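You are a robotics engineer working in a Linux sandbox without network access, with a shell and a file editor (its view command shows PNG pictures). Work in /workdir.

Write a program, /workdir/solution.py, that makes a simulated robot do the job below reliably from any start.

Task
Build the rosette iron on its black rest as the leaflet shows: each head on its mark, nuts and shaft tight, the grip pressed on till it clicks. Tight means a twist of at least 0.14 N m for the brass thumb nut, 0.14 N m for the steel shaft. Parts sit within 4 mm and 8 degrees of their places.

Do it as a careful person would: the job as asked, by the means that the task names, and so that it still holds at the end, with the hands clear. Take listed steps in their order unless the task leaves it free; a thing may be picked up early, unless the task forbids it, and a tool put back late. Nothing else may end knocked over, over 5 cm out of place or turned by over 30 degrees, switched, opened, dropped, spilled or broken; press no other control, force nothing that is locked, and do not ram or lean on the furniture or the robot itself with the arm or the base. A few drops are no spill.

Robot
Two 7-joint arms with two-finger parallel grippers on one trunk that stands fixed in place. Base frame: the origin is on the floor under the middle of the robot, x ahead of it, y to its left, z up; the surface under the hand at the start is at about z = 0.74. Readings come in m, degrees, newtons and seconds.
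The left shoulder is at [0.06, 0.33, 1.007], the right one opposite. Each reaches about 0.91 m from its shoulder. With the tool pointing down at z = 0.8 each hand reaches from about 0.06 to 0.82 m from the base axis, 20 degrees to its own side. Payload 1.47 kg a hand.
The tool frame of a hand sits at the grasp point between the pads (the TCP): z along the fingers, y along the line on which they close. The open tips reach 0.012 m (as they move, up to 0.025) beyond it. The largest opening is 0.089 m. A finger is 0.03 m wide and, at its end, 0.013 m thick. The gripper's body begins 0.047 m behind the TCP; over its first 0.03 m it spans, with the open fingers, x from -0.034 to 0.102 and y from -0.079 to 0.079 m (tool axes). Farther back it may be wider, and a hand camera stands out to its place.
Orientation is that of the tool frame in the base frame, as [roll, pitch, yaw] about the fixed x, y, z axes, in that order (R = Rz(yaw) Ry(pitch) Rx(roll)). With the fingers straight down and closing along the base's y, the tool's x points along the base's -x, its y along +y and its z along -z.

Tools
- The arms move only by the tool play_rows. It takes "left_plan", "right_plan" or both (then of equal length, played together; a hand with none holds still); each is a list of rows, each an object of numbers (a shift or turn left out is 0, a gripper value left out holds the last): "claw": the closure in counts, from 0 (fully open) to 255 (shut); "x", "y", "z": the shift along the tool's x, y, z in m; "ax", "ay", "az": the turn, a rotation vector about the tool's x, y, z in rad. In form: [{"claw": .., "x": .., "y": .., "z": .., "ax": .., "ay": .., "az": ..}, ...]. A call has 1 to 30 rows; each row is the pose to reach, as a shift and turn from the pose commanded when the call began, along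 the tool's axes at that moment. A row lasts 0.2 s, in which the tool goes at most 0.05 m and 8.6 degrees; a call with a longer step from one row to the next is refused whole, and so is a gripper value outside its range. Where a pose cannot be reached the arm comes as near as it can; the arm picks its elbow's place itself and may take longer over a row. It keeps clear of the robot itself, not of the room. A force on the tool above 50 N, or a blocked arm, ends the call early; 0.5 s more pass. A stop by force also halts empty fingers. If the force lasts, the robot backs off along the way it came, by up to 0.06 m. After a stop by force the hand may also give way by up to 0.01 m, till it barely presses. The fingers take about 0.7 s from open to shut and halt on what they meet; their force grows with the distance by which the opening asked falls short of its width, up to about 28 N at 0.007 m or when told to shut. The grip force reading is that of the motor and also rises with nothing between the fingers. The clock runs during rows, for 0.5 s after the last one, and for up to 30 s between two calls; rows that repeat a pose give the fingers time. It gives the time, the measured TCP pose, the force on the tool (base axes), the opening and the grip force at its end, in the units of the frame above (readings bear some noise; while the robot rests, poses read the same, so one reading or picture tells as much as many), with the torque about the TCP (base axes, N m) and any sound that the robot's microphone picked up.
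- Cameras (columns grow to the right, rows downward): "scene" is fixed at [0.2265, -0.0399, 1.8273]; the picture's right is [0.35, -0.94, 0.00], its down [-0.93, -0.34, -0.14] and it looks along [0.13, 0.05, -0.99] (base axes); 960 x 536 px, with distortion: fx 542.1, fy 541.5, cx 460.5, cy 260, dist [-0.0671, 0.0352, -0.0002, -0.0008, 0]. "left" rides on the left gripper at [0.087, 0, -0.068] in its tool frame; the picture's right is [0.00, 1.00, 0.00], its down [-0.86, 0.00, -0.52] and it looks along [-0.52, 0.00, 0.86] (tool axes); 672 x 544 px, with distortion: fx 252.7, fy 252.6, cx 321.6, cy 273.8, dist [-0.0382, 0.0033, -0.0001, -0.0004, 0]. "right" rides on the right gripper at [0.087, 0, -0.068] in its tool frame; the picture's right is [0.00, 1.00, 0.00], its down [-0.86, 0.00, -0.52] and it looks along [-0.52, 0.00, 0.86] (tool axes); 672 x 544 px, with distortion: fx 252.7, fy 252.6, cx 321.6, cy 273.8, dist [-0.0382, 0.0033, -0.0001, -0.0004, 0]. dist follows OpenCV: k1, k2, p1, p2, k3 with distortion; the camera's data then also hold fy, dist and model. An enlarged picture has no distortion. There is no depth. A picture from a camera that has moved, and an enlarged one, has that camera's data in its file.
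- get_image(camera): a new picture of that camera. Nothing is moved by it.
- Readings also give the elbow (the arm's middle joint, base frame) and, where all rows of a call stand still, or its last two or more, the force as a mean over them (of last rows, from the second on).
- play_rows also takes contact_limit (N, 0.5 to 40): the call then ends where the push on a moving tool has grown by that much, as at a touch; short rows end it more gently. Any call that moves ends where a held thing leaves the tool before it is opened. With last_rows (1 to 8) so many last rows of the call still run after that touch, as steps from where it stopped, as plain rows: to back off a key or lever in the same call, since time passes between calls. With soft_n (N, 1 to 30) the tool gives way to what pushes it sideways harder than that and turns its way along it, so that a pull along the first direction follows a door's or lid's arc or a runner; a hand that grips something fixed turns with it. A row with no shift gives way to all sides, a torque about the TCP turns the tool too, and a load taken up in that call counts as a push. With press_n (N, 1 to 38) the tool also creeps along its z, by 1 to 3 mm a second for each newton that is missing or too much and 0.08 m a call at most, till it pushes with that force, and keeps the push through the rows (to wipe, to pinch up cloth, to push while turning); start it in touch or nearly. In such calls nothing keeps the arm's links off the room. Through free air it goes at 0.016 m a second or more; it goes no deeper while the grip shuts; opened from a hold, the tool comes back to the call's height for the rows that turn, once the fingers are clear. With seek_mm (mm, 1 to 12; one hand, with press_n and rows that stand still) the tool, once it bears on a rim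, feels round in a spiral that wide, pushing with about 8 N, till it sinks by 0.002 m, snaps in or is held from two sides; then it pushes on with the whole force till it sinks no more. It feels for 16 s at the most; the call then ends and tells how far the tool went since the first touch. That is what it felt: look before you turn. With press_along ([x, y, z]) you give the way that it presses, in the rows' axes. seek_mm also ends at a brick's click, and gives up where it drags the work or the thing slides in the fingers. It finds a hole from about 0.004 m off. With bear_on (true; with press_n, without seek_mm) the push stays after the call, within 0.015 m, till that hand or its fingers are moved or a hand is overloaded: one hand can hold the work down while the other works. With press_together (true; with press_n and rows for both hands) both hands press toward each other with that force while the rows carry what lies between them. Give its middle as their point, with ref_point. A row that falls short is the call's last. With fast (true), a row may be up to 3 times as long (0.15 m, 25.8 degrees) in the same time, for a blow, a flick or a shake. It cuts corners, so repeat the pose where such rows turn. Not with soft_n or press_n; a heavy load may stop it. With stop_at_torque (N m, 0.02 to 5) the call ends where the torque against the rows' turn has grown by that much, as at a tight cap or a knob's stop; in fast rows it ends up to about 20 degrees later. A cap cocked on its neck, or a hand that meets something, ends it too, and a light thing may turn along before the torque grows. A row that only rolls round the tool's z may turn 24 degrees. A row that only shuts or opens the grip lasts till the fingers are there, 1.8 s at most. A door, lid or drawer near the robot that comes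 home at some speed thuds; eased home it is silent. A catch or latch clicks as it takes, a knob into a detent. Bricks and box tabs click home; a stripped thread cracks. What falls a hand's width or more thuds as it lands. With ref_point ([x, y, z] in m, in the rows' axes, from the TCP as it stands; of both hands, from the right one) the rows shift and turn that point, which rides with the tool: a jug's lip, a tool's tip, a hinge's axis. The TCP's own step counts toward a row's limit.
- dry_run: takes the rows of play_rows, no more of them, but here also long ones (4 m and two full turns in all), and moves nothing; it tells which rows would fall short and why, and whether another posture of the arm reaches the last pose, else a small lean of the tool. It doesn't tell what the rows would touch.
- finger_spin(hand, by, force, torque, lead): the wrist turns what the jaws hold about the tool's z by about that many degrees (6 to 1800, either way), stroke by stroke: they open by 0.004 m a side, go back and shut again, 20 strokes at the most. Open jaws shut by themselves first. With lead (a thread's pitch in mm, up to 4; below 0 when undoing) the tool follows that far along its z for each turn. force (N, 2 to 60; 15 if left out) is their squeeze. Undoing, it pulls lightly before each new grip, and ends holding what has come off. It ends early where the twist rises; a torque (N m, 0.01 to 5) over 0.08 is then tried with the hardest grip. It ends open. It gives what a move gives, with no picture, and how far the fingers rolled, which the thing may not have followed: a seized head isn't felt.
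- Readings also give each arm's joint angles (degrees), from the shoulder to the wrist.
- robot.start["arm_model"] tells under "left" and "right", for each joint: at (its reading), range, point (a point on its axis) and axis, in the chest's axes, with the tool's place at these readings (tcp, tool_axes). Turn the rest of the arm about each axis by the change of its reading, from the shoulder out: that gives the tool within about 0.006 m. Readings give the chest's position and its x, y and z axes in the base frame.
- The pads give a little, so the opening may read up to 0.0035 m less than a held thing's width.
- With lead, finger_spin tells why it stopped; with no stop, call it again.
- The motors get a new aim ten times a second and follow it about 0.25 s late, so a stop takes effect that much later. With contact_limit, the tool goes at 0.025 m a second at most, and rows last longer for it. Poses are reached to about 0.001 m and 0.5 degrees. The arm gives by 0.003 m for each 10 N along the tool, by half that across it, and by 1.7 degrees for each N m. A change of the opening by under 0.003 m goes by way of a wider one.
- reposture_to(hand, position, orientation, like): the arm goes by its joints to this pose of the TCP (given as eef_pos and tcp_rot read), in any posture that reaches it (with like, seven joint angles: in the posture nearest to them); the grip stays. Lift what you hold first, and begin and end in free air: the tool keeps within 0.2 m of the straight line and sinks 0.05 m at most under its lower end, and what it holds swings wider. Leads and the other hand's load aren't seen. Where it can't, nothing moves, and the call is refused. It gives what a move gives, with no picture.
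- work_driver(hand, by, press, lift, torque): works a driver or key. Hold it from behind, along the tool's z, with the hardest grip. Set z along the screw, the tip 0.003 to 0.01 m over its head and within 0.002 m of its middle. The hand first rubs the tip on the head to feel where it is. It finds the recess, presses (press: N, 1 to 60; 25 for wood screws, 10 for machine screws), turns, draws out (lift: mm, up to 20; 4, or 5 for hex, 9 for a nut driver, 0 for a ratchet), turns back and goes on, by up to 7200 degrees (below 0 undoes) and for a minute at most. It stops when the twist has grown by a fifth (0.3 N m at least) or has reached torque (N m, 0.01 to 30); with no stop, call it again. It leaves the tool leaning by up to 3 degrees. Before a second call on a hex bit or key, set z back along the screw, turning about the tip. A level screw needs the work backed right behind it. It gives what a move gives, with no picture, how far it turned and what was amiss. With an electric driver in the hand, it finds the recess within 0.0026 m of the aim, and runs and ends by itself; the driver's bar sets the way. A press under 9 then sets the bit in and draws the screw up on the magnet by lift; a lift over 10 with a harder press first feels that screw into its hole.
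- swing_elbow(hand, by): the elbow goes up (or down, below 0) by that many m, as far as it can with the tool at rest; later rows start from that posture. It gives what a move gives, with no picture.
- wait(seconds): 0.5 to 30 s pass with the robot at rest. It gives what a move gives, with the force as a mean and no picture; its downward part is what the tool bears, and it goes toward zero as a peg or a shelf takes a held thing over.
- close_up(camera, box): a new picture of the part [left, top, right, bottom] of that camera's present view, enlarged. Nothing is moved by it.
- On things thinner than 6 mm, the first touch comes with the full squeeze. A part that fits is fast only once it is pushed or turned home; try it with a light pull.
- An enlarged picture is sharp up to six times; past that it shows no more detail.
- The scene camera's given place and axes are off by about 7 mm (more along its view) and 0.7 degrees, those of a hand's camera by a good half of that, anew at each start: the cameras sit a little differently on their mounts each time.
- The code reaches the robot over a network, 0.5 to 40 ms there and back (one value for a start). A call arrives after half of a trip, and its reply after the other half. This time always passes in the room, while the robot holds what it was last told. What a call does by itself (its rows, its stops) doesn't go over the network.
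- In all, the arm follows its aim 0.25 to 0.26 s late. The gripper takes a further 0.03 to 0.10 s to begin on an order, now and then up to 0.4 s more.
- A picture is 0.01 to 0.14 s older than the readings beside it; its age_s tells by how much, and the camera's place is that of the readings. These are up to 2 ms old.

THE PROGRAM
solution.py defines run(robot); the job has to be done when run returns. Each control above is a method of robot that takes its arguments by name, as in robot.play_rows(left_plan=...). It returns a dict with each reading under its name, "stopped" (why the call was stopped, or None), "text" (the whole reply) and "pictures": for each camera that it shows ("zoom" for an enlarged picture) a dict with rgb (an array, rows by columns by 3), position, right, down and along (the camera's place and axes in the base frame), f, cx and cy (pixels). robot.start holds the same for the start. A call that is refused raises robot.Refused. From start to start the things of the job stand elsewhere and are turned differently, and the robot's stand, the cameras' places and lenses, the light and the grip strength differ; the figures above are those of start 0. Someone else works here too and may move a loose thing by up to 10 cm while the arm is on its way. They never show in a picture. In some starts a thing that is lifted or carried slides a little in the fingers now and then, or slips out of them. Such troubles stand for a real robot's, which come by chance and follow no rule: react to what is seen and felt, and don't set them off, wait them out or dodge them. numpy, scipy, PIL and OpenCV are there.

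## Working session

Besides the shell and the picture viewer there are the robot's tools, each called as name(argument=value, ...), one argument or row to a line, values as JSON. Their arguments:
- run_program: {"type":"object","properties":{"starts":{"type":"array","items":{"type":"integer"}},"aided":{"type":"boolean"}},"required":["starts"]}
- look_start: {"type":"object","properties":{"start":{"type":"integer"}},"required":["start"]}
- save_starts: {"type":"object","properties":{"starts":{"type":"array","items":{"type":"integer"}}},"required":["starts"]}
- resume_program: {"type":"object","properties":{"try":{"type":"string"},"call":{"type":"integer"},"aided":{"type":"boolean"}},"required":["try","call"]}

Start 0 reads:
t: 0.0
left_eef_pos: [0.4089, 0.2169, 1.0522]
left_tcp_rot: [180.0, 0.0, -179.9]
left_wrist_force: [0.1, 0.0, -0.1]
left_moment: [0.02, 0.0, 0.02]
left_finger_gap: 0.0888
left_grasp_force: 0.1
left_joint angles: [37.3, -22.9, -15.9, 124.4, -6.3, 77.7, -156.0]
left_elbow: [0.0135, 0.3815, 1.2943]
right_eef_pos: [0.5323, -0.1685, 0.9779]
right_tcp_rot: [180.0, 0.0, -179.9]
right_wrist_force: [0.0, 0.0, -0.8]
right_moment: [0.0, -0.01, -0.03]
right_finger_gap: 0.0889
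right_grasp_force: 0.0
right_joint angles: [-54.0, 40.6, 92.5, 106.3, -41.4, 79.3, -131.5]
right_elbow: [0.2166, -0.4514, 1.2314]
chest position: [-0.0001, 0.0001, 1.0071]
chest axes: [[1.0, 0.0004, 0.0], [-0.0004, 1.0, 0.0], [0.0, 0.0, 1.0]]
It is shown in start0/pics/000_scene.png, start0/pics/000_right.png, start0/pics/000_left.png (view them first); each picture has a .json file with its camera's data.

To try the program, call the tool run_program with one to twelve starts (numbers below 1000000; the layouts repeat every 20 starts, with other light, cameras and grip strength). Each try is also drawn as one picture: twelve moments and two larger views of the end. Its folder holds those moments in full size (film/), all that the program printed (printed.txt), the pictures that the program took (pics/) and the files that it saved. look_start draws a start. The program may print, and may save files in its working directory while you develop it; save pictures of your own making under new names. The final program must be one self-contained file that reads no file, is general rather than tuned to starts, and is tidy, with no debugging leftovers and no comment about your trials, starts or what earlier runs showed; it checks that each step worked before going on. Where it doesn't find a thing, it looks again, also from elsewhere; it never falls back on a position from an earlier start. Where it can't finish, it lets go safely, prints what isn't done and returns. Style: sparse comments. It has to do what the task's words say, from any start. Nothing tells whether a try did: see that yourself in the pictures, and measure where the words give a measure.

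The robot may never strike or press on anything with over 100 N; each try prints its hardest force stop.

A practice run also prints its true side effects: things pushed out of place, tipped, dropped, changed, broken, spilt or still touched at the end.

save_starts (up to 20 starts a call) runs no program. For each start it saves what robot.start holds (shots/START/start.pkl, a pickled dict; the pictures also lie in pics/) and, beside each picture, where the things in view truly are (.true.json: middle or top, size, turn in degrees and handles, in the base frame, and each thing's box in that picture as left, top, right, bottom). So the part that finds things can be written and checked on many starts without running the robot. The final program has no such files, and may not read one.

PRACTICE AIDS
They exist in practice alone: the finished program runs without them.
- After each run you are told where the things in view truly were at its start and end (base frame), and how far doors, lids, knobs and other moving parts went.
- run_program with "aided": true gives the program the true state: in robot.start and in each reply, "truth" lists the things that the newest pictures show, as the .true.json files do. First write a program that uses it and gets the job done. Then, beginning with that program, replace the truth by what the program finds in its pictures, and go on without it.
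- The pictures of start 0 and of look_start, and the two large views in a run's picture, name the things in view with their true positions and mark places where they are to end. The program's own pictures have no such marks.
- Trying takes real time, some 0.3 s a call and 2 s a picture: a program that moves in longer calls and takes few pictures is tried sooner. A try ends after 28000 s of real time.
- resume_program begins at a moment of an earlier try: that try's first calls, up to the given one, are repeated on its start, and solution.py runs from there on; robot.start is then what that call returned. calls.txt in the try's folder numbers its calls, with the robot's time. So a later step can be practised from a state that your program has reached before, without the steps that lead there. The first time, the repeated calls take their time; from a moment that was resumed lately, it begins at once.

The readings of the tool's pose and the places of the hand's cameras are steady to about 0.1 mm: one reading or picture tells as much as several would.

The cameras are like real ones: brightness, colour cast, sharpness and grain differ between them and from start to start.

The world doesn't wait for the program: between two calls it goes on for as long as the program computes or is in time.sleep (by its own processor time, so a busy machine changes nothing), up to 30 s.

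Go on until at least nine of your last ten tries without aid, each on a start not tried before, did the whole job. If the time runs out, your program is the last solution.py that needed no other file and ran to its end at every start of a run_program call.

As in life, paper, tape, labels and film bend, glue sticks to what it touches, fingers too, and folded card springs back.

```bash
cd /workdir; ls -laR . | head -50; nproc; python3 --version
```

```text
.:
total 16
drwxr-xr-x  4 agent agent 4096 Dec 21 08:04 .
drwxr-xr-x 22 root  root  4096 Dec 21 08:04 ..
drwxr-xr-x  2 agent agent 4096 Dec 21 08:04 pics
drwxr-xr-x  3 agent agent 4096 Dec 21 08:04 start0

./pics:
total 8
drwxr-xr-x 2 agent agent 4096 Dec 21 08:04 .
drwxr-xr-x 4 agent agent 4096 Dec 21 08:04 ..

./start0:
total 12
drwxr-xr-x 3 agent agent 4096 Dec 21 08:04 .
drwxr-xr-x 4 agent agent 4096 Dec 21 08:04 ..
drwxr-xr-x 2 agent agent 4096 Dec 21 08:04 pics

./start0/pics:
total 1556
drwxr-xr-x 2 agent agent   4096 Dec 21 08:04 .
drwxr-xr-x 3 agent agent   4096 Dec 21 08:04 ..
-rw-r--r-- 1 agent agent    274 Jan  1  1970 000_left.json
-rw-r--r-- 1 agent agent 439470 Jan  1  1970 000_left.png
-rw-r--r-- 1 agent agent    277 Jan  1  1970 000_right.json
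-rw-r--r-- 1 agent agent 445623 Jan  1  1970 000_right.png
-rw-r--r-- 1 agent agent    279 Jan  1  1970 000_scene.json
-rw-r--r-- 1 agent agent 682396 Jan  1  1970 000_scene.png
2
Python 3.13.15
```

View /workdir/start0/pics/000_scene.png

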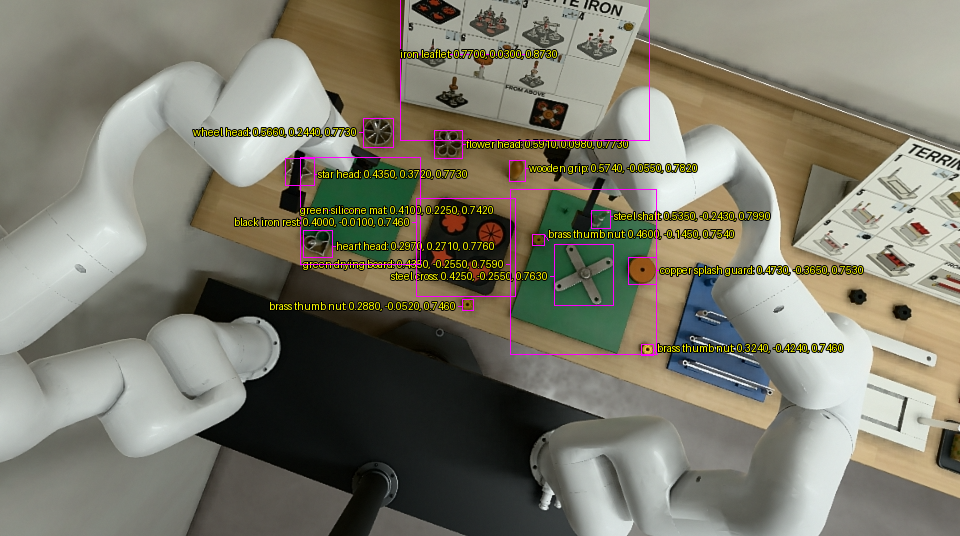

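View /workdir/start0/pics/000_right.png

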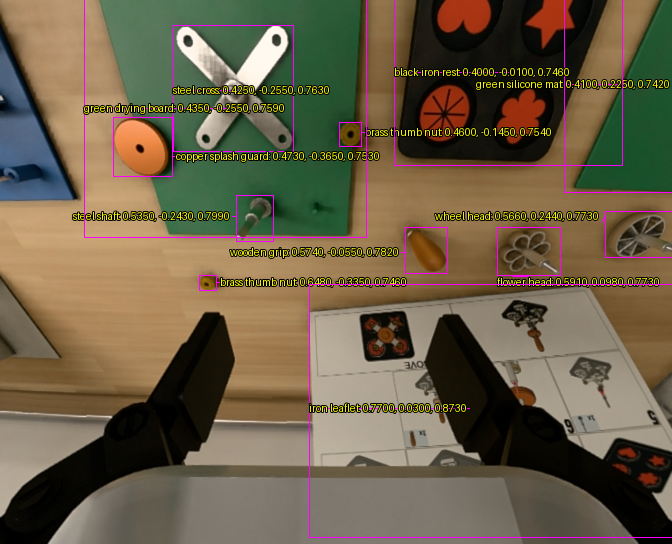

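View /workdir/start0/pics/000_left.png

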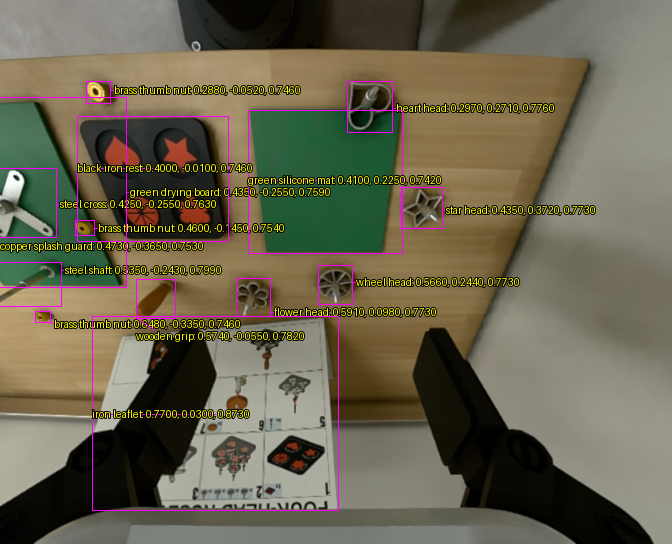

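save_starts(
  starts=[0,1,2,3,4,5,6,7,8,9,10,11,12,13,14,15,16,17,18,19],
)

```text
shots/0: start.pkl, pics/000_scene.true.json, pics/000_right.true.json, pics/000_left.true.json
shots/1: start.pkl, pics/000_scene.true.json, pics/000_right.true.json, pics/000_left.true.json
shots/2: start.pkl, pics/000_scene.true.json, pics/000_right.true.json, pics/000_left.true.json
shots/3: start.pkl, pics/000_scene.true.json, pics/000_right.true.json, pics/000_left.true.json
shots/4: start.pkl, pics/000_scene.true.json, pics/000_right.true.json, pics/000_left.true.json
shots/5: start.pkl, pics/000_scene.true.json, pics/000_right.true.json, pics/000_left.true.json
shots/6: start.pkl, pics/000_scene.true.json, pics/000_right.true.json, pics/000_left.true.json
shots/7: start.pkl, pics/000_scene.true.json, pics/000_right.true.json, pics/000_left.true.json
shots/8: start.pkl, pics/000_scene.true.json, pics/000_right.true.json, pics/000_left.true.json
shots/9: start.pkl, pics/000_scene.true.json, pics/000_right.true.json, pics/000_left.true.json
shots/10: start.pkl, pics/000_scene.true.json, pics/000_right.true.json, pics/000_left.true.json
shots/11: start.pkl, pics/000_scene.true.json, pics/000_right.true.json, pics/000_left.true.json
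shots/12: start.pkl, pics/000_scene.true.json, pics/000_right.true.json, pics/000_left.true.json
shots/13: start.pkl, pics/000_scene.true.json, pics/000_right.true.json, pics/000_left.true.json
shots/14: start.pkl, pics/000_scene.true.json, pics/000_right.true.json, pics/000_left.true.json
shots/15: start.pkl, pics/000_scene.true.json, pics/000_right.true.json, pics/000_left.true.json
shots/16: start.pkl, pics/000_scene.true.json, pics/000_right.true.json, pics/000_left.true.json
shots/17: start.pkl, pics/000_scene.true.json, pics/000_right.true.json, pics/000_left.true.json
shots/18: start.pkl, pics/000_scene.true.json, pics/000_right.true.json, pics/000_left.true.json
shots/19: start.pkl, pics/000_scene.true.json, pics/000_right.true.json, pics/000_left.true.json
```

```bash
cd /workdir; cat start0/pics/*.json; ls -R shots | head -40; pip list 2>/dev/null; free -g
```

```text
{"position": [0.3219, 0.2169, 1.119], "right": [-0.0026, 1.0, 0.0001], "down": [0.8555, 0.0021, 0.5178], "along": [0.5178, 0.0014, -0.8555], "f": 252.7, "cx": 321.6, "cy": 273.8, "fy": 252.6, "dist": [-0.0382, 0.0033, -0.0001, -0.0004, 0], "model": "radial", "age_s": 0.053}{"position": [0.4455, -0.1681, 1.0454], "right": [-0.0026, 1.0, -0.0002], "down": [0.8556, 0.0024, 0.5176], "along": [0.5176, 0.0011, -0.8556], "f": 252.7, "cx": 321.6, "cy": 273.8, "fy": 252.6, "dist": [-0.0382, 0.0033, -0.0001, -0.0004, 0], "model": "radial", "age_s": 0.049}{"position": [0.2265, -0.0399, 1.8273], "right": [0.3472, -0.9378, 0.0], "down": [-0.9289, -0.3439, -0.1373], "along": [0.1288, 0.0477, -0.9905], "f": 542.1, "cx": 460.5, "cy": 260.0, "fy": 541.5, "dist": [-0.0671, 0.0352, -0.0002, -0.0008, 0], "model": "radial", "age_s": 0.052}shots:
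0
1
10
11
12
13
14
15
16
17
18
19
2
3
4
5
6
7
8
9

shots/0:
pics
start.pkl

shots/0/pics:
000_left.json
000_left.png
000_left.true.json
000_right.json
000_right.png
000_right.true.json
000_scene.json
000_scene.png
000_scene.true.json

shots/1:
pics
start.pkl
               total        used        free      shared  buff/cache   available
Mem:               3           0           3           0           0           3
Swap:              0           0           0
```

```bash
cd /workdir; cat shots/0/pics/000_scene.true.json; python3 -c "
import pickle
d=pickle.load(open('shots/0/start.pkl','rb'))
for k,v in d.items():
    if k=='pictures':
        for c,p in v.items(): print(c,{a:(b if a!='rgb' else b.shape) for a,b in p.items()})
    else: print(k,repr(v))
import numpy, scipy, cv2, PIL
print(numpy.__version__, scipy.__version__, cv2.__version__, PIL.__version__)
"
```

```text
{"time_s": 0.0, "things": [{"name": "star head", "centre": [0.435, 0.372, 0.773], "size": [0.057, 0.054, 0.066], "yaw": -32.0, "tilt": 0, "foot_top_z": [0.74, 0.806], "box": [285, 158, 314, 185]}, {"name": "heart head", "centre": [0.297, 0.271, 0.776], "size": [0.058, 0.049, 0.066], "yaw": -48.0, "tilt": 11, "foot_top_z": [0.736, 0.816], "box": [303, 230, 332, 257]}, {"name": "wheel head", "centre": [0.566, 0.244, 0.773], "size": [0.06, 0.06, 0.066], "yaw": 146.0, "tilt": 0, "foot_top_z": [0.74, 0.806], "box": [363, 118, 393, 147]}, {"name": "flower head", "centre": [0.591, 0.098, 0.773], "size": [0.054, 0.06, 0.066], "yaw": -45.0, "tilt": 0, "foot_top_z": [0.74, 0.806], "box": [434, 130, 462, 158]}, {"name": "steel cross", "centre": [0.425, -0.255, 0.763], "size": [0.1, 0.1, 0.03], "yaw": -90.0, "tilt": 0, "foot_top_z": [0.748, 0.778], "box": [554, 244, 613, 305]}, {"name": "copper splash guard",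 "centre": [0.473, -0.365, 0.753], "size": [0.056, 0.053, 0.01], "yaw": 144.0, "tilt": 0, "foot_top_z": [0.748, 0.758], "box": [628, 257, 656, 284]}, {"name": "brass thumb nut", "centre": [0.288, -0.052, 0.746], "size": [0.021, 0.02, 0.012], "yaw": -12.0, "tilt": 0, "foot_top_z": [0.74, 0.752], "box": [462, 299, 473, 310]}, {"name": "brass thumb nut", "centre": [0.324, -0.424, 0.746], "size": [0.021, 0.02, 0.012], "yaw": 118.0, "tilt": 0, "foot_top_z": [0.74, 0.752], "box": [641, 344, 653, 355]}, {"name": "brass thumb nut", "centre": [0.46, -0.145, 0.754], "size": [0.021, 0.02, 0.012], "yaw": -10.0, "tilt": 0, "foot_top_z": [0.748, 0.76], "box": [532, 234, 544, 245]}, {"name": "brass thumb nut", "centre": [0.648, -0.335, 0.746], "size": [0.021, 0.02, 0.012], "yaw": 171.0, "tilt": 0, "foot_top_z": [0.74, 0.752]}, {"name": "steel shaft", "centre": [0.535, -0.243, 0.799], "size": [0.023, 0.022, 0.102], "yaw": -90.0, "tilt": 0, "foot_top_z": [0.748, 0.85], "box": [591, 210, 610, 228]}, {"name": "wooden grip", "centre": [0.574, -0.055, 0.782], "size": [0.027, 0.027, 0.084], "yaw": 83.0, "tilt": 0, "foot_top_z": [0.74, 0.824], "box": [509, 160, 525, 181]}, {"name": "green drying board", "centre": [0.435, -0.255, 0.759], "size": [0.23, 0.28, 0.038], "yaw": -90.0, "tilt": 0, "foot_top_z": [0.74, 0.778], "box": [510, 189, 656, 354]}, {"name": "green silicone mat", "centre": [0.41, 0.225, 0.742], "size": [0.19, 0.2, 0.005], "yaw": -90.0, "tilt": 0, "foot_top_z": [0.74, 0.745], "box": [300, 157, 420, 264]}, {"name": "black iron rest", "centre": [0.4, -0.01, 0.746], "size": [0.16, 0.16, 0.013], "yaw": -90.0, "tilt": 0, "foot_top_z": [0.74, 0.753], "box": [416, 198, 515, 296]}, {"name": "iron leaflet", "centre": [0.77, 0.03, 0.873], "size": [0.42, 0.193, 0.265], "yaw": -83.0, "tilt":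 0, "foot_top_z": [0.74, 1.005], "box": [400, -26, 649, 140]}]}stopped None
text 't: 0.0\nleft_eef_pos: [0.4089, 0.2169, 1.0522]\nleft_tcp_rot: [180.0, 0.0, -179.9]\nleft_wrist_force: [0.1, 0.0, -0.1]\nleft_moment: [0.02, 0.0, 0.02]\nleft_finger_gap: 0.0888\nleft_grasp_force: 0.1\nleft_joint angles: [37.3, -22.9, -15.9, 124.4, -6.3, 77.7, -156.0]\nleft_elbow: [0.0135, 0.3815, 1.2943]\nright_eef_pos: [0.5323, -0.1685, 0.9779]\nright_tcp_rot: [180.0, 0.0, -179.9]\nright_wrist_force: [0.0, 0.0, -0.8]\nright_moment: [0.0, -0.01, -0.03]\nright_finger_gap: 0.0889\nright_grasp_force: 0.0\nright_joint angles: [-54.0, 40.6, 92.5, 106.3, -41.4, 79.3, -131.5]\nright_elbow: [0.2166, -0.4514, 1.2314]\nchest position: [-0.0001, 0.0001, 1.0071]\nchest axes: [[1.0, 0.0004, 0.0], [-0.0004, 1.0, 0.0], [0.0, 0.0, 1.0]]'
t 0.0
left_eef_pos [0.4089, 0.2169, 1.0522]
left_tcp_rot [180.0, 0.0, -179.9]
left_wrist_force [0.1, 0.0, -0.1]
left_moment [0.02, 0.0, 0.02]
left_finger_gap 0.0888
left_grasp_force 0.1
left_joint angles [37.3, -22.9, -15.9, 124.4, -6.3, 77.7, -156.0]
left_elbow [0.0135, 0.3815, 1.2943]
right_eef_pos [0.5323, -0.1685, 0.9779]
right_tcp_rot [180.0, 0.0, -179.9]
right_wrist_force [0.0, 0.0, -0.8]
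right_moment [0.0, -0.01, -0.03]
right_finger_gap 0.0889
right_grasp_force 0.0
right_joint angles [-54.0, 40.6, 92.5, 106.3, -41.4, 79.3, -131.5]
right_elbow [0.2166, -0.4514, 1.2314]
chest position [-0.0001, 0.0001, 1.0071]
chest axes [[1.0, 0.0004, 0.0], [-0.0004, 1.0, 0.0], [0.0, 0.0, 1.0]]
scene {'position': array([ 0.2265, -0.0399,  1.8273]), 'right': array([ 0.3472, -0.9378,  0.    ]), 'down': array([-0.9289, -0.3439, -0.1373]), 'along': array([ 0.1288,  0.0477, -0.9905]), 'f': 542.1, 'cx': 460.5, 'cy': 260.0, 'fy': 541.5, 'dist': array([-0.0671,  0.0352, -0.0002, -0.0008,  0.    ]), 'model': 'radial', 'age_s': 0.052, 'rgb': (536, 960, 3)}
right {'position': array([ 0.4455, -0.1681,  1.0454]), 'right': array([-2.6e-03,  1.0e+00, -2.0e-04]), 'down': array([0.8556, 0.0024, 0.5176]), 'along': array([ 0.5176,  0.0011, -0.8556]), 'f': 252.7, 'cx': 321.6, 'cy': 273.8, 'fy': 252.6, 'dist': array([-0.0382,  0.0033, -0.0001, -0.0004,  0.    ]), 'model': 'radial', 'age_s': 0.049, 'rgb': (544, 672, 3)}
left {'position': array([0.3219, 0.2169, 1.119 ]), 'right': array([-2.6e-03,  1.0e+00,  1.0e-04]), 'down': array([0.8555, 0.0021, 0.5178]), 'along': array([ 0.5178,  0.0014, -0.8555]), 'f': 252.7, 'cx': 321.6, 'cy': 273.8, 'fy': 252.6, 'dist': array([-0.0382,  0.0033, -0.0001, -0.0004,  0.    ]), 'model': 'radial', 'age_s': 0.053, 'rgb': (544, 672, 3)}
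arm_model {'left': {'at': [37.35, -22.86, -15.93, 124.43, -6.26, 77.71, -156.02], 'range': [[-175.0, 175.0], [-116.0, 118.0], [-175.0, 175.0], [-3.0, 181.0], [-175.0, 175.0], [-95.0, 178.0], [-175.0, 175.0]], 'point': [[0.06, 0.33, 0.0], [0.06, 0.33, 0.0], [-0.0305, 0.3991, 0.27], [0.0152, 0.3823, 0.2896], [0.3395, 0.2475, 0.2919], [0.3395, 0.2475, 0.2919], [0.4089, 0.2167, 0.195]], 'axis': [[0.0, 0.0, -1.0], [0.6066, 0.795, 0.0], [0.3089, -0.2357, -0.9214], [0.3822, 0.9179, -0.1067], [-0.893, 0.3966, 0.2129], [0.4059, 0.9139, -0.0001], [0.0, 0.0001, 1.0]], 'slides': [False, False, False, False, False, False, False], 'tcp': [0.4089, 0.2167, 0.0452], 'tool_axes': [[-1.0, -0.0005, 0.0], [-0.0005, 1.0, -0.0001], [0.0, -0.0001, -1.0]]}, 'right': {'at': [-54.01, 40.59, 92.48, 106.26, -41.42, 79.31, -131.47], 'range': [[-175.0, 175.0], [-116.0, 118.0], [-175.0, 175.0], [-3.0, 181.0], [-175.0, 175.0], [-95.0, 178.0], [-175.0, 175.0]], 'point': [[0.06, -0.33, 0.0], [0.06, -0.33, 0.0], [0.172, -0.4843, 0.2225], [0.2135, -0.452, 0.224], [0.4818, -0.2256, 0.2175], [0.4818, -0.2256, 0.2175], [0.5321, -0.1686, 0.1205]], 'axis': [[0.0, 0.0, 1.0], [0.8091, 0.5877, 0.0], [0.3824, -0.5264, 0.7594], [-0.4809, 0.5884, 0.6501], [0.6504, 0.7366, -0.1855], [-0.7496, 0.6619, 0.0], [0.0, 0.0, -1.0]], 'slides': [False, False, False, False, False, False, False], 'tcp': [0.5321, -0.1686, -0.0293], 'tool_axes': [[-1.0, -0.0005, 0.0], [-0.0005, 1.0, 0.0], [0.0, 0.0, -1.0]]}}
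2.3.5 1.16.1 4.12.0 12.3.0
```

```bash
cd /workdir; mkdir -p v; python3 -c "
import cv2,numpy as np
for g in range(5):
    ims=[cv2.imread(f'shots/{i}/pics/000_scene.png') for i in range(g*4,g*4+4)]
    cv2.imwrite(f'v/sc{g}.png',np.vstack([np.hstack(ims[:2]),np.hstack(ims[2:])]))
"
```

```text
(no output)
```

View /workdir/v/sc0.png

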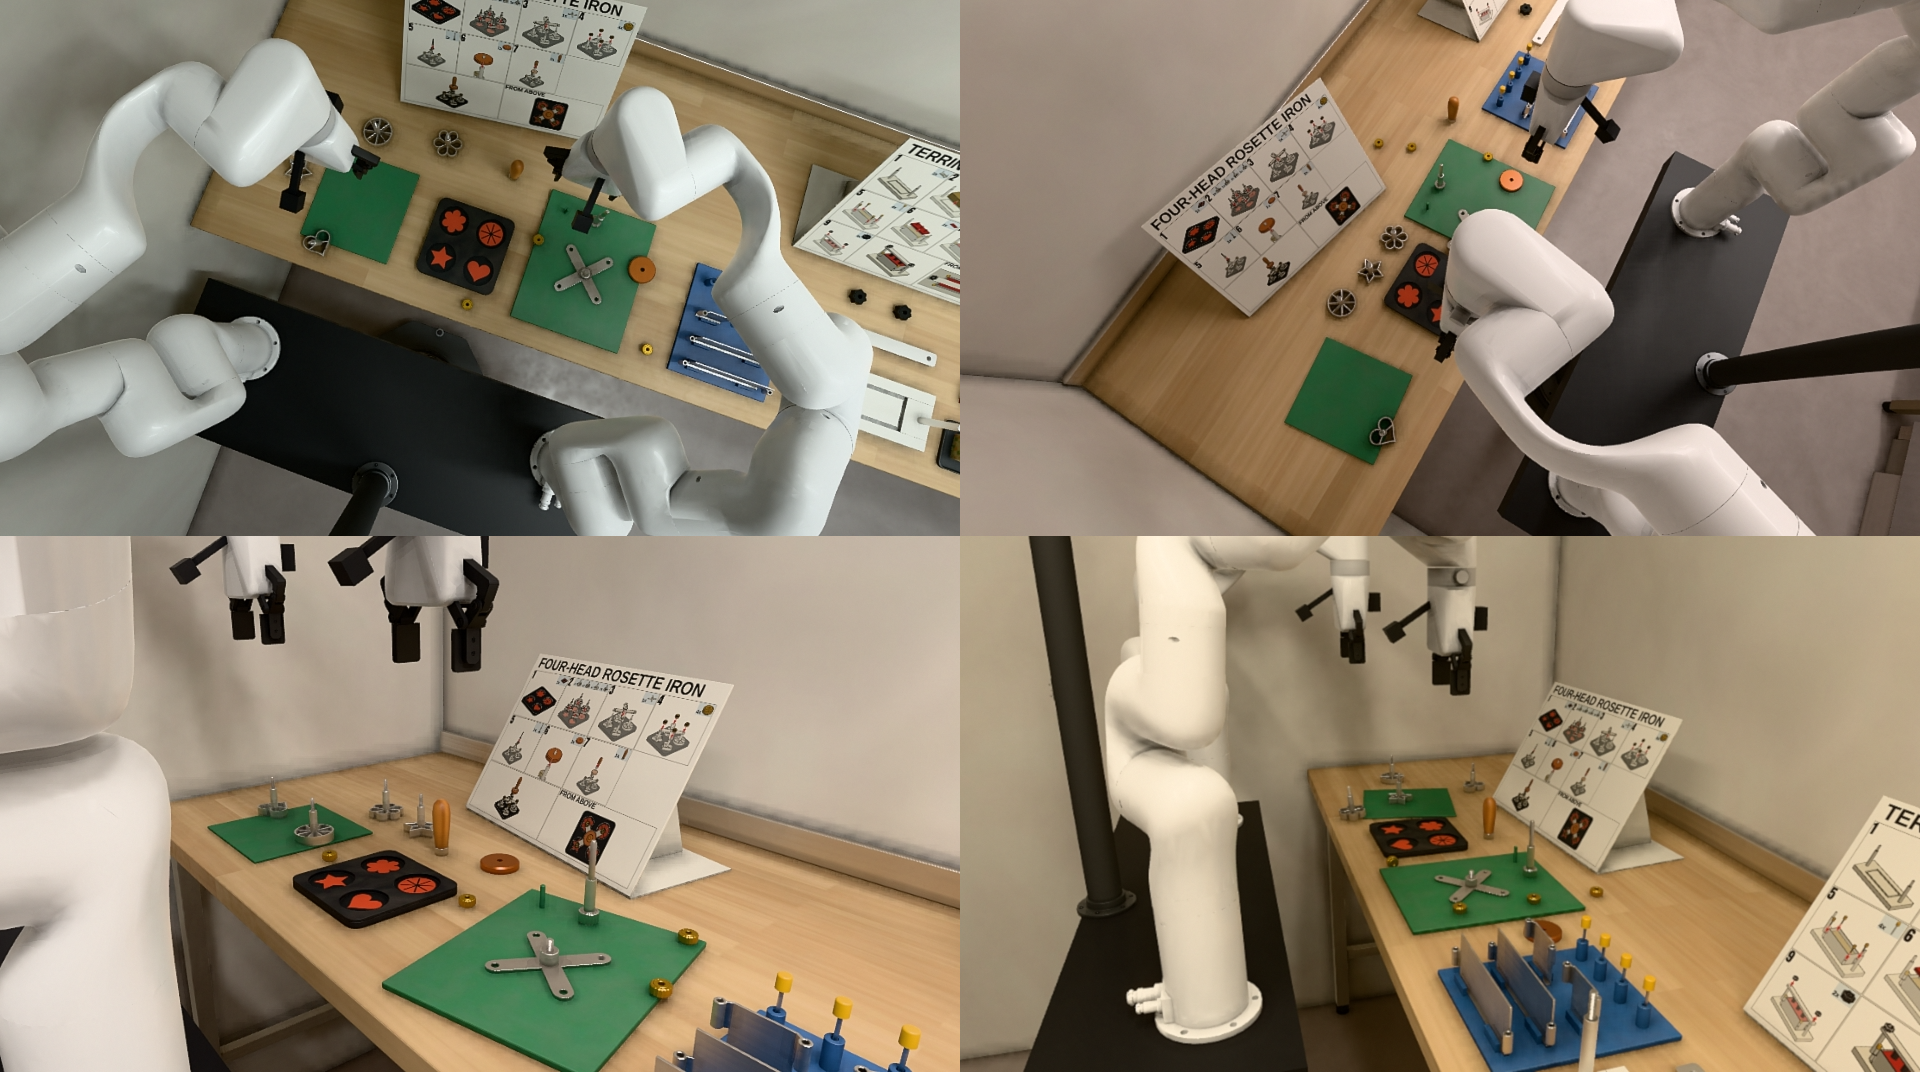

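```bash
cd /workdir; python3 -c "
import json,pickle,collections
import numpy as np
T=collections.defaultdict(list)
for i in range(20):
    seen={}
    for c in ['scene','left','right']:
        for t in json.load(open(f'shots/{i}/pics/000_{c}.true.json'))['things']:
            seen[(t['name'],tuple(t['centre']))]=t
    for t in seen.values(): T[t['name']].append((i,t))
for n,l in T.items():
    print(n,len(l))
    if 'nut' in n:
        for i in range(20): print('  ',i,[(t['centre'],t['tilt']) for j,t in l if j==i])
    else:
        print('   '+' | '.join(f\"{i}:{t['centre'][0]:.3f},{t['centre'][1]:.3f},{t['centre'][2]:.3f} y{t['yaw']:.0f}\"+(f\" T{t['tilt']}\" if t['tilt'] else '') for i,t in l))
for i in range(20):
    d=pickle.load(open(f'shots/{i}/start.pkl','rb'))
    p=d['pictures'] if 'pictures' in d else d
    print(i,d['left_eef_pos'],d['right_eef_pos'],d['left_tcp_rot'],d['chest position'],p['scene']['position'],p['scene']['f'],p['scene']['rgb'].shape,p['left']['f'],p['left']['rgb'].shape)
"
```

```text
star head 20
   0:0.435,0.372,0.773 y-32 | 1:0.638,0.170,0.773 y166 | 2:0.624,0.121,0.773 y179 | 3:0.466,0.361,0.778 y46 | 4:0.624,0.196,0.773 y14 | 5:0.547,0.169,0.773 y-99 | 6:0.476,0.279,0.778 y-155 | 7:0.533,0.386,0.773 y-126 | 8:0.603,0.116,0.773 y-91 | 9:0.654,0.317,0.773 y-98 | 10:0.412,0.229,0.778 y-12 | 11:0.541,0.029,0.773 y-130 | 12:0.580,0.387,0.778 y60 | 13:0.262,0.116,0.773 y82 | 14:0.659,0.193,0.773 y-45 | 15:0.519,0.311,0.778 y135 | 16:0.672,0.319,0.773 y-125 | 17:0.606,-0.048,0.773 y174 | 18:0.316,0.136,0.778 y-73 | 19:0.416,0.263,0.778 y-104
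heart head 20
   0:0.297,0.271,0.776 y-48 T11 | 1:0.433,0.445,0.778 y-95 | 2:0.480,0.347,0.778 y112 | 3:0.660,0.415,0.773 y-162 | 4:0.600,0.067,0.773 y-81 | 5:0.455,0.345,0.778 y71 | 6:0.364,0.297,0.778 y35 | 7:0.674,0.231,0.773 y-21 | 8:0.554,0.300,0.778 y62 | 9:0.669,0.420,0.773 y-102 | 10:0.528,0.334,0.776 y132 T10 | 11:0.575,0.191,0.773 y75 | 12:0.368,0.481,0.773 y130 | 13:0.574,-0.009,0.773 y-142 | 14:0.540,0.260,0.777 y100 T9 | 15:0.673,0.177,0.773 y-87 | 16:0.531,0.407,0.778 y23 | 17:0.398,0.381,0.773 y-45 | 18:0.449,0.328,0.773 y-1 | 19:0.514,0.233,0.773 y161
wheel head 20
   0:0.566,0.244,0.773 y146 | 1:0.654,0.266,0.773 y-11 | 2:0.472,0.196,0.778 y-47 | 3:0.492,0.528,0.773 y123 | 4:0.479,0.279,0.778 y101 | 5:0.579,0.404,0.773 y-1 | 6:0.277,0.281,0.777 y67 T9 | 7:0.385,0.242,0.776 y90 T6 | 8:0.438,0.545,0.773 y-78 | 9:0.491,0.493,0.773 y-102 | 10:0.600,-0.019,0.773 y-112 | 11:0.371,0.319,0.778 y138 T1 | 12:0.384,0.334,0.776 y43 T7 | 13:0.317,0.277,0.778 y175 T1 | 14:0.399,0.411,0.778 y77 T10 | 15:0.396,0.501,0.777 y152 T9 | 16:0.651,0.152,0.773 y-107 | 17:0.631,0.116,0.773 y155 | 18:0.596,0.232,0.773 y72 | 19:0.366,0.482,0.777 y130 T8
flower head 20
   0:0.591,0.098,0.773 y-45 | 1:0.635,0.081,0.773 y-178 | 2:0.626,0.229,0.773 y-113 | 3:0.348,0.302,0.776 y116 T6 | 4:0.443,0.394,0.773 y30 | 5:0.363,0.538,0.773 y-103 | 6:0.535,0.050,0.773 y-144 | 7:0.644,-0.016,0.773 y-49 | 8:0.381,0.337,0.778 y123 | 9:0.438,0.221,0.777 y103 T9 | 10:0.396,0.133,0.778 y-159 | 11:0.428,0.127,0.778 y71 | 12:0.612,0.190,0.773 y-140 | 13:0.459,0.114,0.778 y70 | 14:0.363,0.216,0.773 y100 | 15:0.670,0.455,0.773 y-88 | 16:0.388,0.379,0.778 y-154 | 17:0.498,0.250,0.778 y-14 | 18:0.562,0.060,0.773 y91 | 19:0.561,0.143,0.773 y161
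steel cross 20
   0:0.425,-0.255,0.763 y-90 | 1:0.484,-0.016,0.763 y-78 | 2:0.483,-0.293,0.763 y-77 | 3:0.475,-0.105,0.763 y-90 | 4:0.508,-0.290,0.763 y87 | 5:0.574,0.057,0.759 y-169 T4 | 6:0.382,-0.196,0.763 y154 | 7:0.532,-0.187,0.763 y25 | 8:0.499,-0.054,0.763 y85 | 9:0.514,-0.081,0.763 y-17 | 10:0.438,-0.258,0.763 y-143 | 11:0.373,-0.225,0.763 y8 | 12:0.475,-0.155,0.763 y-90 | 13:0.461,-0.265,0.763 y81 | 14:0.557,-0.081,0.763 y178 | 15:0.367,-0.117,0.763 y120 | 16:0.511,-0.187,0.763 y180 | 17:0.469,-0.193,0.763 y54 | 18:0.481,-0.227,0.763 y102 | 19:0.356,-0.283,0.762 y84 T7
copper splash guard 20
   0:0.473,-0.365,0.753 y144 | 1:0.474,-0.176,0.753 y112 | 2:0.630,-0.056,0.745 y54 | 3:0.529,-0.269,0.745 y41 | 4:0.372,-0.248,0.753 y-76 | 5:0.439,-0.112,0.753 y48 | 6:0.586,-0.347,0.749 y11 T9 | 7:0.549,-0.344,0.753 y-73 | 8:0.485,-0.240,0.750 y-128 T10 | 9:0.389,-0.235,0.752 y169 T14 | 10:0.453,-0.395,0.753 y-171 | 11:0.689,-0.369,0.745 y-7 | 12:0.704,-0.185,0.745 y102 | 13:0.534,-0.451,0.753 y139 | 14:0.616,-0.321,0.745 y145 | 15:0.709,-0.140,0.745 y155 | 16:0.750,-0.255,0.745 y25 | 17:0.645,-0.360,0.750 y-79 T9 | 18:0.617,-0.416,0.750 y85 T10 | 19:0.450,-0.083,0.753 y-47
brass thumb nut 80
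   0 [([0.288, -0.052, 0.746], 0), ([0.324, -0.424, 0.746], 0), ([0.46, -0.145, 0.754], 0), ([0.648, -0.335, 0.746], 0)]
   1 [([0.549, -0.204, 0.754], 0), ([0.385, 0.142, 0.746], 0), ([0.796, -0.11, 0.746], 0), ([0.721, -0.14, 0.746], 0)]
   2 [([0.454, 0.116, 0.746], 0), ([0.527, -0.4, 0.754], 0), ([0.515, -0.122, 0.746], 0), ([0.636, -0.358, 0.754], 0)]
   3 [([0.372, 0.023, 0.75], 90), ([0.429, -0.183, 0.754], 0), ([0.551, -0.185, 0.754], 0), ([0.667, -0.176, 0.746], 0)]
   4 [([0.338, -0.112, 0.746], 0), ([0.631, -0.356, 0.75], 46), ([0.677, -0.273, 0.746], 0), ([0.426, -0.407, 0.746], 0)]
   5 [([0.63, -0.275, 0.746], 0), ([0.576, -0.189, 0.754], 0), ([0.638, -0.113, 0.746], 0), ([0.361, -0.052, 0.754], 0)]
   6 [([0.527, -0.426, 0.746], 0), ([0.582, -0.071, 0.746], 0), ([0.431, -0.418, 0.746], 0), ([0.347, -0.408, 0.746], 0)]
   7 [([0.372, -0.147, 0.746], 0), ([0.653, -0.288, 0.754], 0), ([0.474, -0.397, 0.746], 0), ([0.383, -0.094, 0.746], 0)]
   8 [([0.636, -0.069, 0.746], 0), ([0.312, -0.053, 0.746], 0), ([0.333, 0.081, 0.746], 0), ([0.421, -0.226, 0.75], 45)]
   9 [([0.391, 0.004, 0.746], 0), ([0.489, -0.324, 0.746], 0), ([0.721, -0.153, 0.746], 0), ([0.735, -0.243, 0.746], 0)]
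   10 [([0.34, -0.382, 0.754], 0), ([0.519, -0.005, 0.746], 0), ([0.571, -0.11, 0.746], 0), ([0.718, -0.302, 0.746], 0)]
   11 [([0.38, -0.486, 0.746], 0), ([0.541, -0.255, 0.754], 0), ([0.486, -0.198, 0.754], 0), ([0.52, -0.488, 0.746], 0)]
   12 [([0.6, 0.079, 0.746], 0), ([0.391, -0.318, 0.746], 0), ([0.441, -0.306, 0.746], 0), ([0.568, 0.039, 0.746], 0)]
   13 [([0.284, 0.043, 0.746], 0), ([0.572, -0.174, 0.746], 0), ([0.348, -0.437, 0.754], 0), ([0.267, -0.296, 0.746], 0)]
   14 [([0.677, -0.026, 0.746], 0), ([0.467, -0.313, 0.746], 0), ([0.596, -0.224, 0.754], 0), ([0.383, 0.003, 0.746], 0)]
   15 [([0.416, 0.006, 0.754], 0), ([0.499, -0.01, 0.754], 0), ([0.331, 0.096, 0.746], 0), ([0.49, -0.288, 0.746], 0)]
   16 [([0.56, -0.328, 0.746], 0), ([0.613, -0.29, 0.746], 0), ([0.392, 0.089, 0.746], 0), ([0.369, -0.296, 0.746], 0)]
   17 [([0.613, -0.184, 0.754], 0), ([0.457, -0.429, 0.746], 0), ([0.348, -0.2, 0.754], 0), ([0.413, -0.3, 0.754], 0)]
   18 [([0.562, -0.01, 0.746], 0), ([0.346, -0.419, 0.754], 0), ([0.624, -0.347, 0.749], 35), ([0.392, -0.412, 0.754], 0)]
   19 [([0.565, 0.07, 0.746], 0), ([0.569, -0.006, 0.746], 0), ([0.281, 0.041, 0.746], 0), ([0.582, -0.119, 0.75], 44)]
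steel shaft 20
   0:0.535,-0.243,0.799 y-90 | 1:0.610,-0.081,0.799 y-87 | 2:0.587,-0.256,0.799 y-77 | 3:0.585,-0.093,0.799 y-90 | 4:0.585,-0.243,0.799 y-90 | 5:0.552,-0.104,0.799 y-91 | 6:0.520,-0.219,0.799 y-86 | 7:0.635,-0.243,0.799 y-90 | 8:0.585,-0.093,0.799 y-90 | 9:0.635,-0.143,0.799 y-90 | 10:0.535,-0.293,0.799 y-90 | 11:0.516,-0.293,0.799 y-94 | 12:0.585,-0.143,0.799 y-90 | 13:0.545,-0.328,0.799 y-90 | 14:0.635,-0.143,0.799 y-90 | 15:0.585,-0.093,0.799 y-90 | 16:0.622,-0.132,0.799 y-90 | 17:0.585,-0.243,0.799 y-90 | 18:0.574,-0.289,0.799 y-89 | 19:0.535,-0.143,0.799 y-90
wooden grip 20
   0:0.574,-0.055,0.782 y83 | 1:0.678,-0.260,0.782 y58 | 2:0.595,0.034,0.782 y-45 | 3:0.587,0.108,0.782 y126 | 4:0.421,-0.332,0.790 y-155 | 5:0.266,0.006,0.782 y81 | 6:0.431,0.143,0.787 y-42 | 7:0.432,-0.247,0.790 y-137 | 8:0.454,0.252,0.782 y59 | 9:0.633,0.176,0.782 y11 | 10:0.280,-0.250,0.782 y-43 | 11:0.408,-0.382,0.790 y35 | 12:0.334,-0.162,0.782 y157 | 13:0.358,-0.357,0.790 y75 | 14:0.658,0.047,0.782 y140 | 15:0.401,-0.268,0.782 y-109 | 16:0.701,0.225,0.782 y16 | 17:0.337,0.052,0.782 y103 | 18:0.464,-0.381,0.790 y-173 | 19:0.517,0.069,0.782 y-70
green drying board 20
   0:0.435,-0.255,0.759 y-90 | 1:0.511,-0.098,0.759 y-87 | 2:0.492,-0.291,0.759 y-77 | 3:0.485,-0.105,0.759 y-90 | 4:0.485,-0.255,0.759 y-90 | 5:0.452,-0.114,0.759 y-91 | 6:0.421,-0.238,0.759 y-86 | 7:0.535,-0.255,0.759 y-90 | 8:0.485,-0.105,0.759 y-90 | 9:0.535,-0.155,0.759 y-90 | 10:0.435,-0.305,0.759 y-90 | 11:0.416,-0.298,0.759 y-94 | 12:0.485,-0.155,0.759 y-90 | 13:0.445,-0.340,0.759 y-90 | 14:0.535,-0.155,0.759 y-90 | 15:0.485,-0.105,0.759 y-90 | 16:0.522,-0.145,0.759 y-90 | 17:0.485,-0.255,0.759 y-90 | 18:0.474,-0.303,0.759 y-89 | 19:0.435,-0.155,0.759 y-90
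green silicone mat 16
   0:0.410,0.225,0.742 y-90 | 2:0.461,0.263,0.742 y-90 | 3:0.486,0.352,0.742 y-102 | 4:0.443,0.216,0.742 y-91 | 5:0.404,0.353,0.742 y-85 | 7:0.503,0.206,0.742 y-92 | 9:0.510,0.325,0.742 y-90 | 10:0.471,0.213,0.742 y-79 | 12:0.500,0.357,0.742 y-83 | 13:0.399,0.195,0.742 y-84 | 14:0.507,0.362,0.742 y-87 | 15:0.452,0.399,0.742 y-90 | 16:0.488,0.321,0.742 y-77 | 17:0.449,0.187,0.742 y-91 | 18:0.385,0.154,0.742 y-100 | 19:0.417,0.354,0.742 y-109
black iron rest 17
   0:0.400,-0.010,0.746 y-90 | 1:0.500,0.140,0.746 y-90 | 2:0.450,-0.010,0.746 y-90 | 3:0.450,0.140,0.746 y-90 | 4:0.450,-0.010,0.746 y-90 | 7:0.500,-0.010,0.746 y-90 | 8:0.450,0.140,0.746 y-90 | 9:0.500,0.090,0.746 y-90 | 11:0.400,-0.060,0.746 y-90 | 12:0.450,0.090,0.746 y-90 | 13:0.400,-0.060,0.746 y-90 | 14:0.500,0.090,0.746 y-90 | 15:0.450,0.140,0.746 y-90 | 16:0.500,0.090,0.746 y-90 | 17:0.450,-0.010,0.746 y-90 | 18:0.400,-0.060,0.746 y-90 | 19:0.400,0.090,0.746 y-90
iron leaflet 6
   0:0.770,0.030,0.873 y-83 | 3:0.785,0.112,0.873 y-85 | 13:0.762,-0.104,0.873 y-81 | 16:0.863,0.113,0.873 y-97 | 17:0.822,0.025,0.873 y-100 | 18:0.753,-0.088,0.873 y-96
short mould wall 6
   1:0.522,-0.375,0.779 y-90 | 5:0.422,-0.375,0.779 y-90 | 6:0.422,-0.525,0.779 y-90 | 9:0.522,-0.425,0.779 y-90 | 10:0.422,-0.575,0.779 y-90 | 11:0.422,-0.575,0.779 y-90
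yellow mould pin 13
   1:0.596,-0.355,0.780 y-90 T2 | 2:0.546,-0.505,0.780 y-90 T2 | 4:0.546,-0.505,0.780 y-90 T2 | 5:0.496,-0.356,0.780 y-90 T2 | 6:0.496,-0.505,0.780 y-90 T2 | 6:0.496,-0.555,0.780 y-90 T2 | 8:0.546,-0.355,0.780 y-90 T2 | 8:0.546,-0.405,0.780 y-90 T2 | 10:0.496,-0.556,0.780 y-90 T2 | 11:0.496,-0.555,0.780 y-90 T2 | 14:0.596,-0.406,0.780 y-90 T2 | 15:0.546,-0.355,0.780 y-90 T2 | 19:0.496,-0.406,0.780 y-90 T2
0 [0.4089, 0.2169, 1.0522] [0.5323, -0.1685, 0.9779] [180.0, 0.0, -179.9] [-0.0001, 0.0001, 1.0071] [ 0.2265 -0.0399  1.8273] 542.1 (536, 960, 3) 252.7 (544, 672, 3)
1 [0.4041, 0.2257, 1.084] [0.4419, -0.1372, 1.0197] [-180.0, 0.0, -180.0] [-0.0, -0.0001, 1.007] [0.3955 0.3768 1.7278] 473.5 (536, 960, 3) 252.7 (544, 672, 3)
2 [0.4118, 0.2108, 1.0591] [0.4302, -0.1705, 1.0585] [180.0, 0.0, -180.0] [-0.0, -0.0001, 1.0071] [ 0.01   -0.7337  1.121 ] 696.4 (536, 960, 3) 252.7 (544, 672, 3)
3 [0.36, 0.291, 1.0853] [0.4624, -0.0208, 1.0737] [-180.0, 0.0, -180.0] [0.0, 0.0001, 1.007] [ 0.1183 -1.0826  1.2577] 696.4 (536, 960, 3) 252.7 (544, 672, 3)
4 [0.4365, 0.1538, 1.0204] [0.5531, -0.2317, 0.9829] [-180.0, 0.0, 180.0] [-0.0001, -0.0, 1.0071] [ 0.1159 -0.0731  1.7894] 553.1 (536, 960, 3) 252.7 (544, 672, 3)
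5 [0.5002, 0.4366, 1.0761] [0.446, -0.1233, 1.0612] [180.0, 0.0, -180.0] [-0.0, -0.0001, 1.0068] [ 0.0386 -0.0311  1.8106] 638.0 (536, 960, 3) 252.7 (544, 672, 3)
6 [0.3806, 0.0928, 1.0644] [0.4812, -0.3582, 1.0106] [180.0, 0.0, 180.0] [-0.0001, -0.0002, 1.0071] [-0.063  -0.301   2.0658] 696.4 (536, 960, 3) 252.7 (544, 672, 3)
7 [0.4347, 0.1596, 1.016] [0.3723, -0.1205, 1.0829] [-180.0, 0.0, -179.9] [-0.0002, 0.0001, 1.0071] [ 0.3239 -0.524   1.6315] 597.8 (536, 960, 3) 252.7 (544, 672, 3)
8 [0.4342, 0.2467, 1.0182] [0.6124, -0.211, 0.9847] [-180.0, 0.0, 180.0] [0.0001, -0.0001, 1.007] [0.0516 0.0794 1.7608] 696.4 (536, 960, 3) 252.7 (544, 672, 3)
9 [0.4632, 0.2523, 1.0384] [0.4372, -0.1517, 1.0042] [180.0, 0.0, -180.0] [0.0001, 0.0001, 1.0071] [-0.037  -0.6237  1.1989] 696.4 (536, 960, 3) 252.7 (544, 672, 3)
10 [0.5533, 0.0867, 0.998] [0.4968, -0.39, 1.0021] [-180.0, 0.1, 179.9] [0.0002, -0.0, 1.0071] [ 0.0565 -0.0716  1.789 ] 677.3 (536, 960, 3) 252.7 (544, 672, 3)
11 [0.4627, 0.0022, 1.0597] [0.4111, -0.3408, 1.0222] [-180.0, 0.0, 180.0] [-0.0001, -0.0, 1.007] [-0.0216 -0.8379  1.1802] 658.3 (536, 960, 3) 252.7 (544, 672, 3)
12 [0.3891, 0.2507, 1.0726] [0.386, -0.0665, 1.0789] [180.0, 0.0, 180.0] [0.0, 0.0, 1.007] [0.1969 0.166  1.7781] 664.9 (536, 960, 3) 252.7 (544, 672, 3)
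13 [0.4482, 0.1158, 1.0327] [0.4528, -0.211, 0.9841] [180.0, 0.0, -180.0] [0.0001, -0.0, 1.007] [-0.0671  0.0317  2.1207] 696.4 (536, 960, 3) 252.7 (544, 672, 3)
14 [0.3722, 0.275, 1.0853] [0.4423, -0.1356, 1.0389] [-180.0, 0.0, -180.0] [0.0, 0.0001, 1.0068] [0.3055 0.2718 1.8162] 581.1 (536, 960, 3) 252.7 (544, 672, 3)
15 [0.511, 0.413, 1.0203] [0.4582, -0.0658, 0.9906] [180.0, 0.0, -180.0] [-0.0001, 0.0002, 1.0069] [ 0.0927 -0.9147  1.5406] 696.4 (536, 960, 3) 252.7 (544, 672, 3)
16 [0.6111, 0.2476, 0.994] [0.4365, -0.1547, 1.05] [180.0, 0.0, -179.9] [0.0001, -0.0001, 1.0069] [ 0.0757 -0.7323  1.2994] 696.4 (536, 960, 3) 252.7 (544, 672, 3)
17 [0.453, 0.0944, 1.0189] [0.4148, -0.2052, 1.0811] [180.0, 0.0, 180.0] [-0.0001, 0.0001, 1.007] [ 0.0775 -0.8205  1.0928] 675.4 (536, 960, 3) 252.7 (544, 672, 3)
18 [0.4505, 0.1057, 1.0073] [0.3811, -0.2632, 1.0854] [-180.0, 0.0, -179.9] [-0.0001, 0.0, 1.0068] [ 0.1328 -0.936   1.1788] 696.4 (536, 960, 3) 252.7 (544, 672, 3)
19 [0.3953, 0.2405, 1.0803] [0.4467, -0.1214, 1.0477] [-180.0, 0.0, 180.0] [-0.0, -0.0001, 1.0071] [0.1163 0.1156 1.7676] 694.9 (536, 960, 3) 252.7 (544, 672, 3)
```

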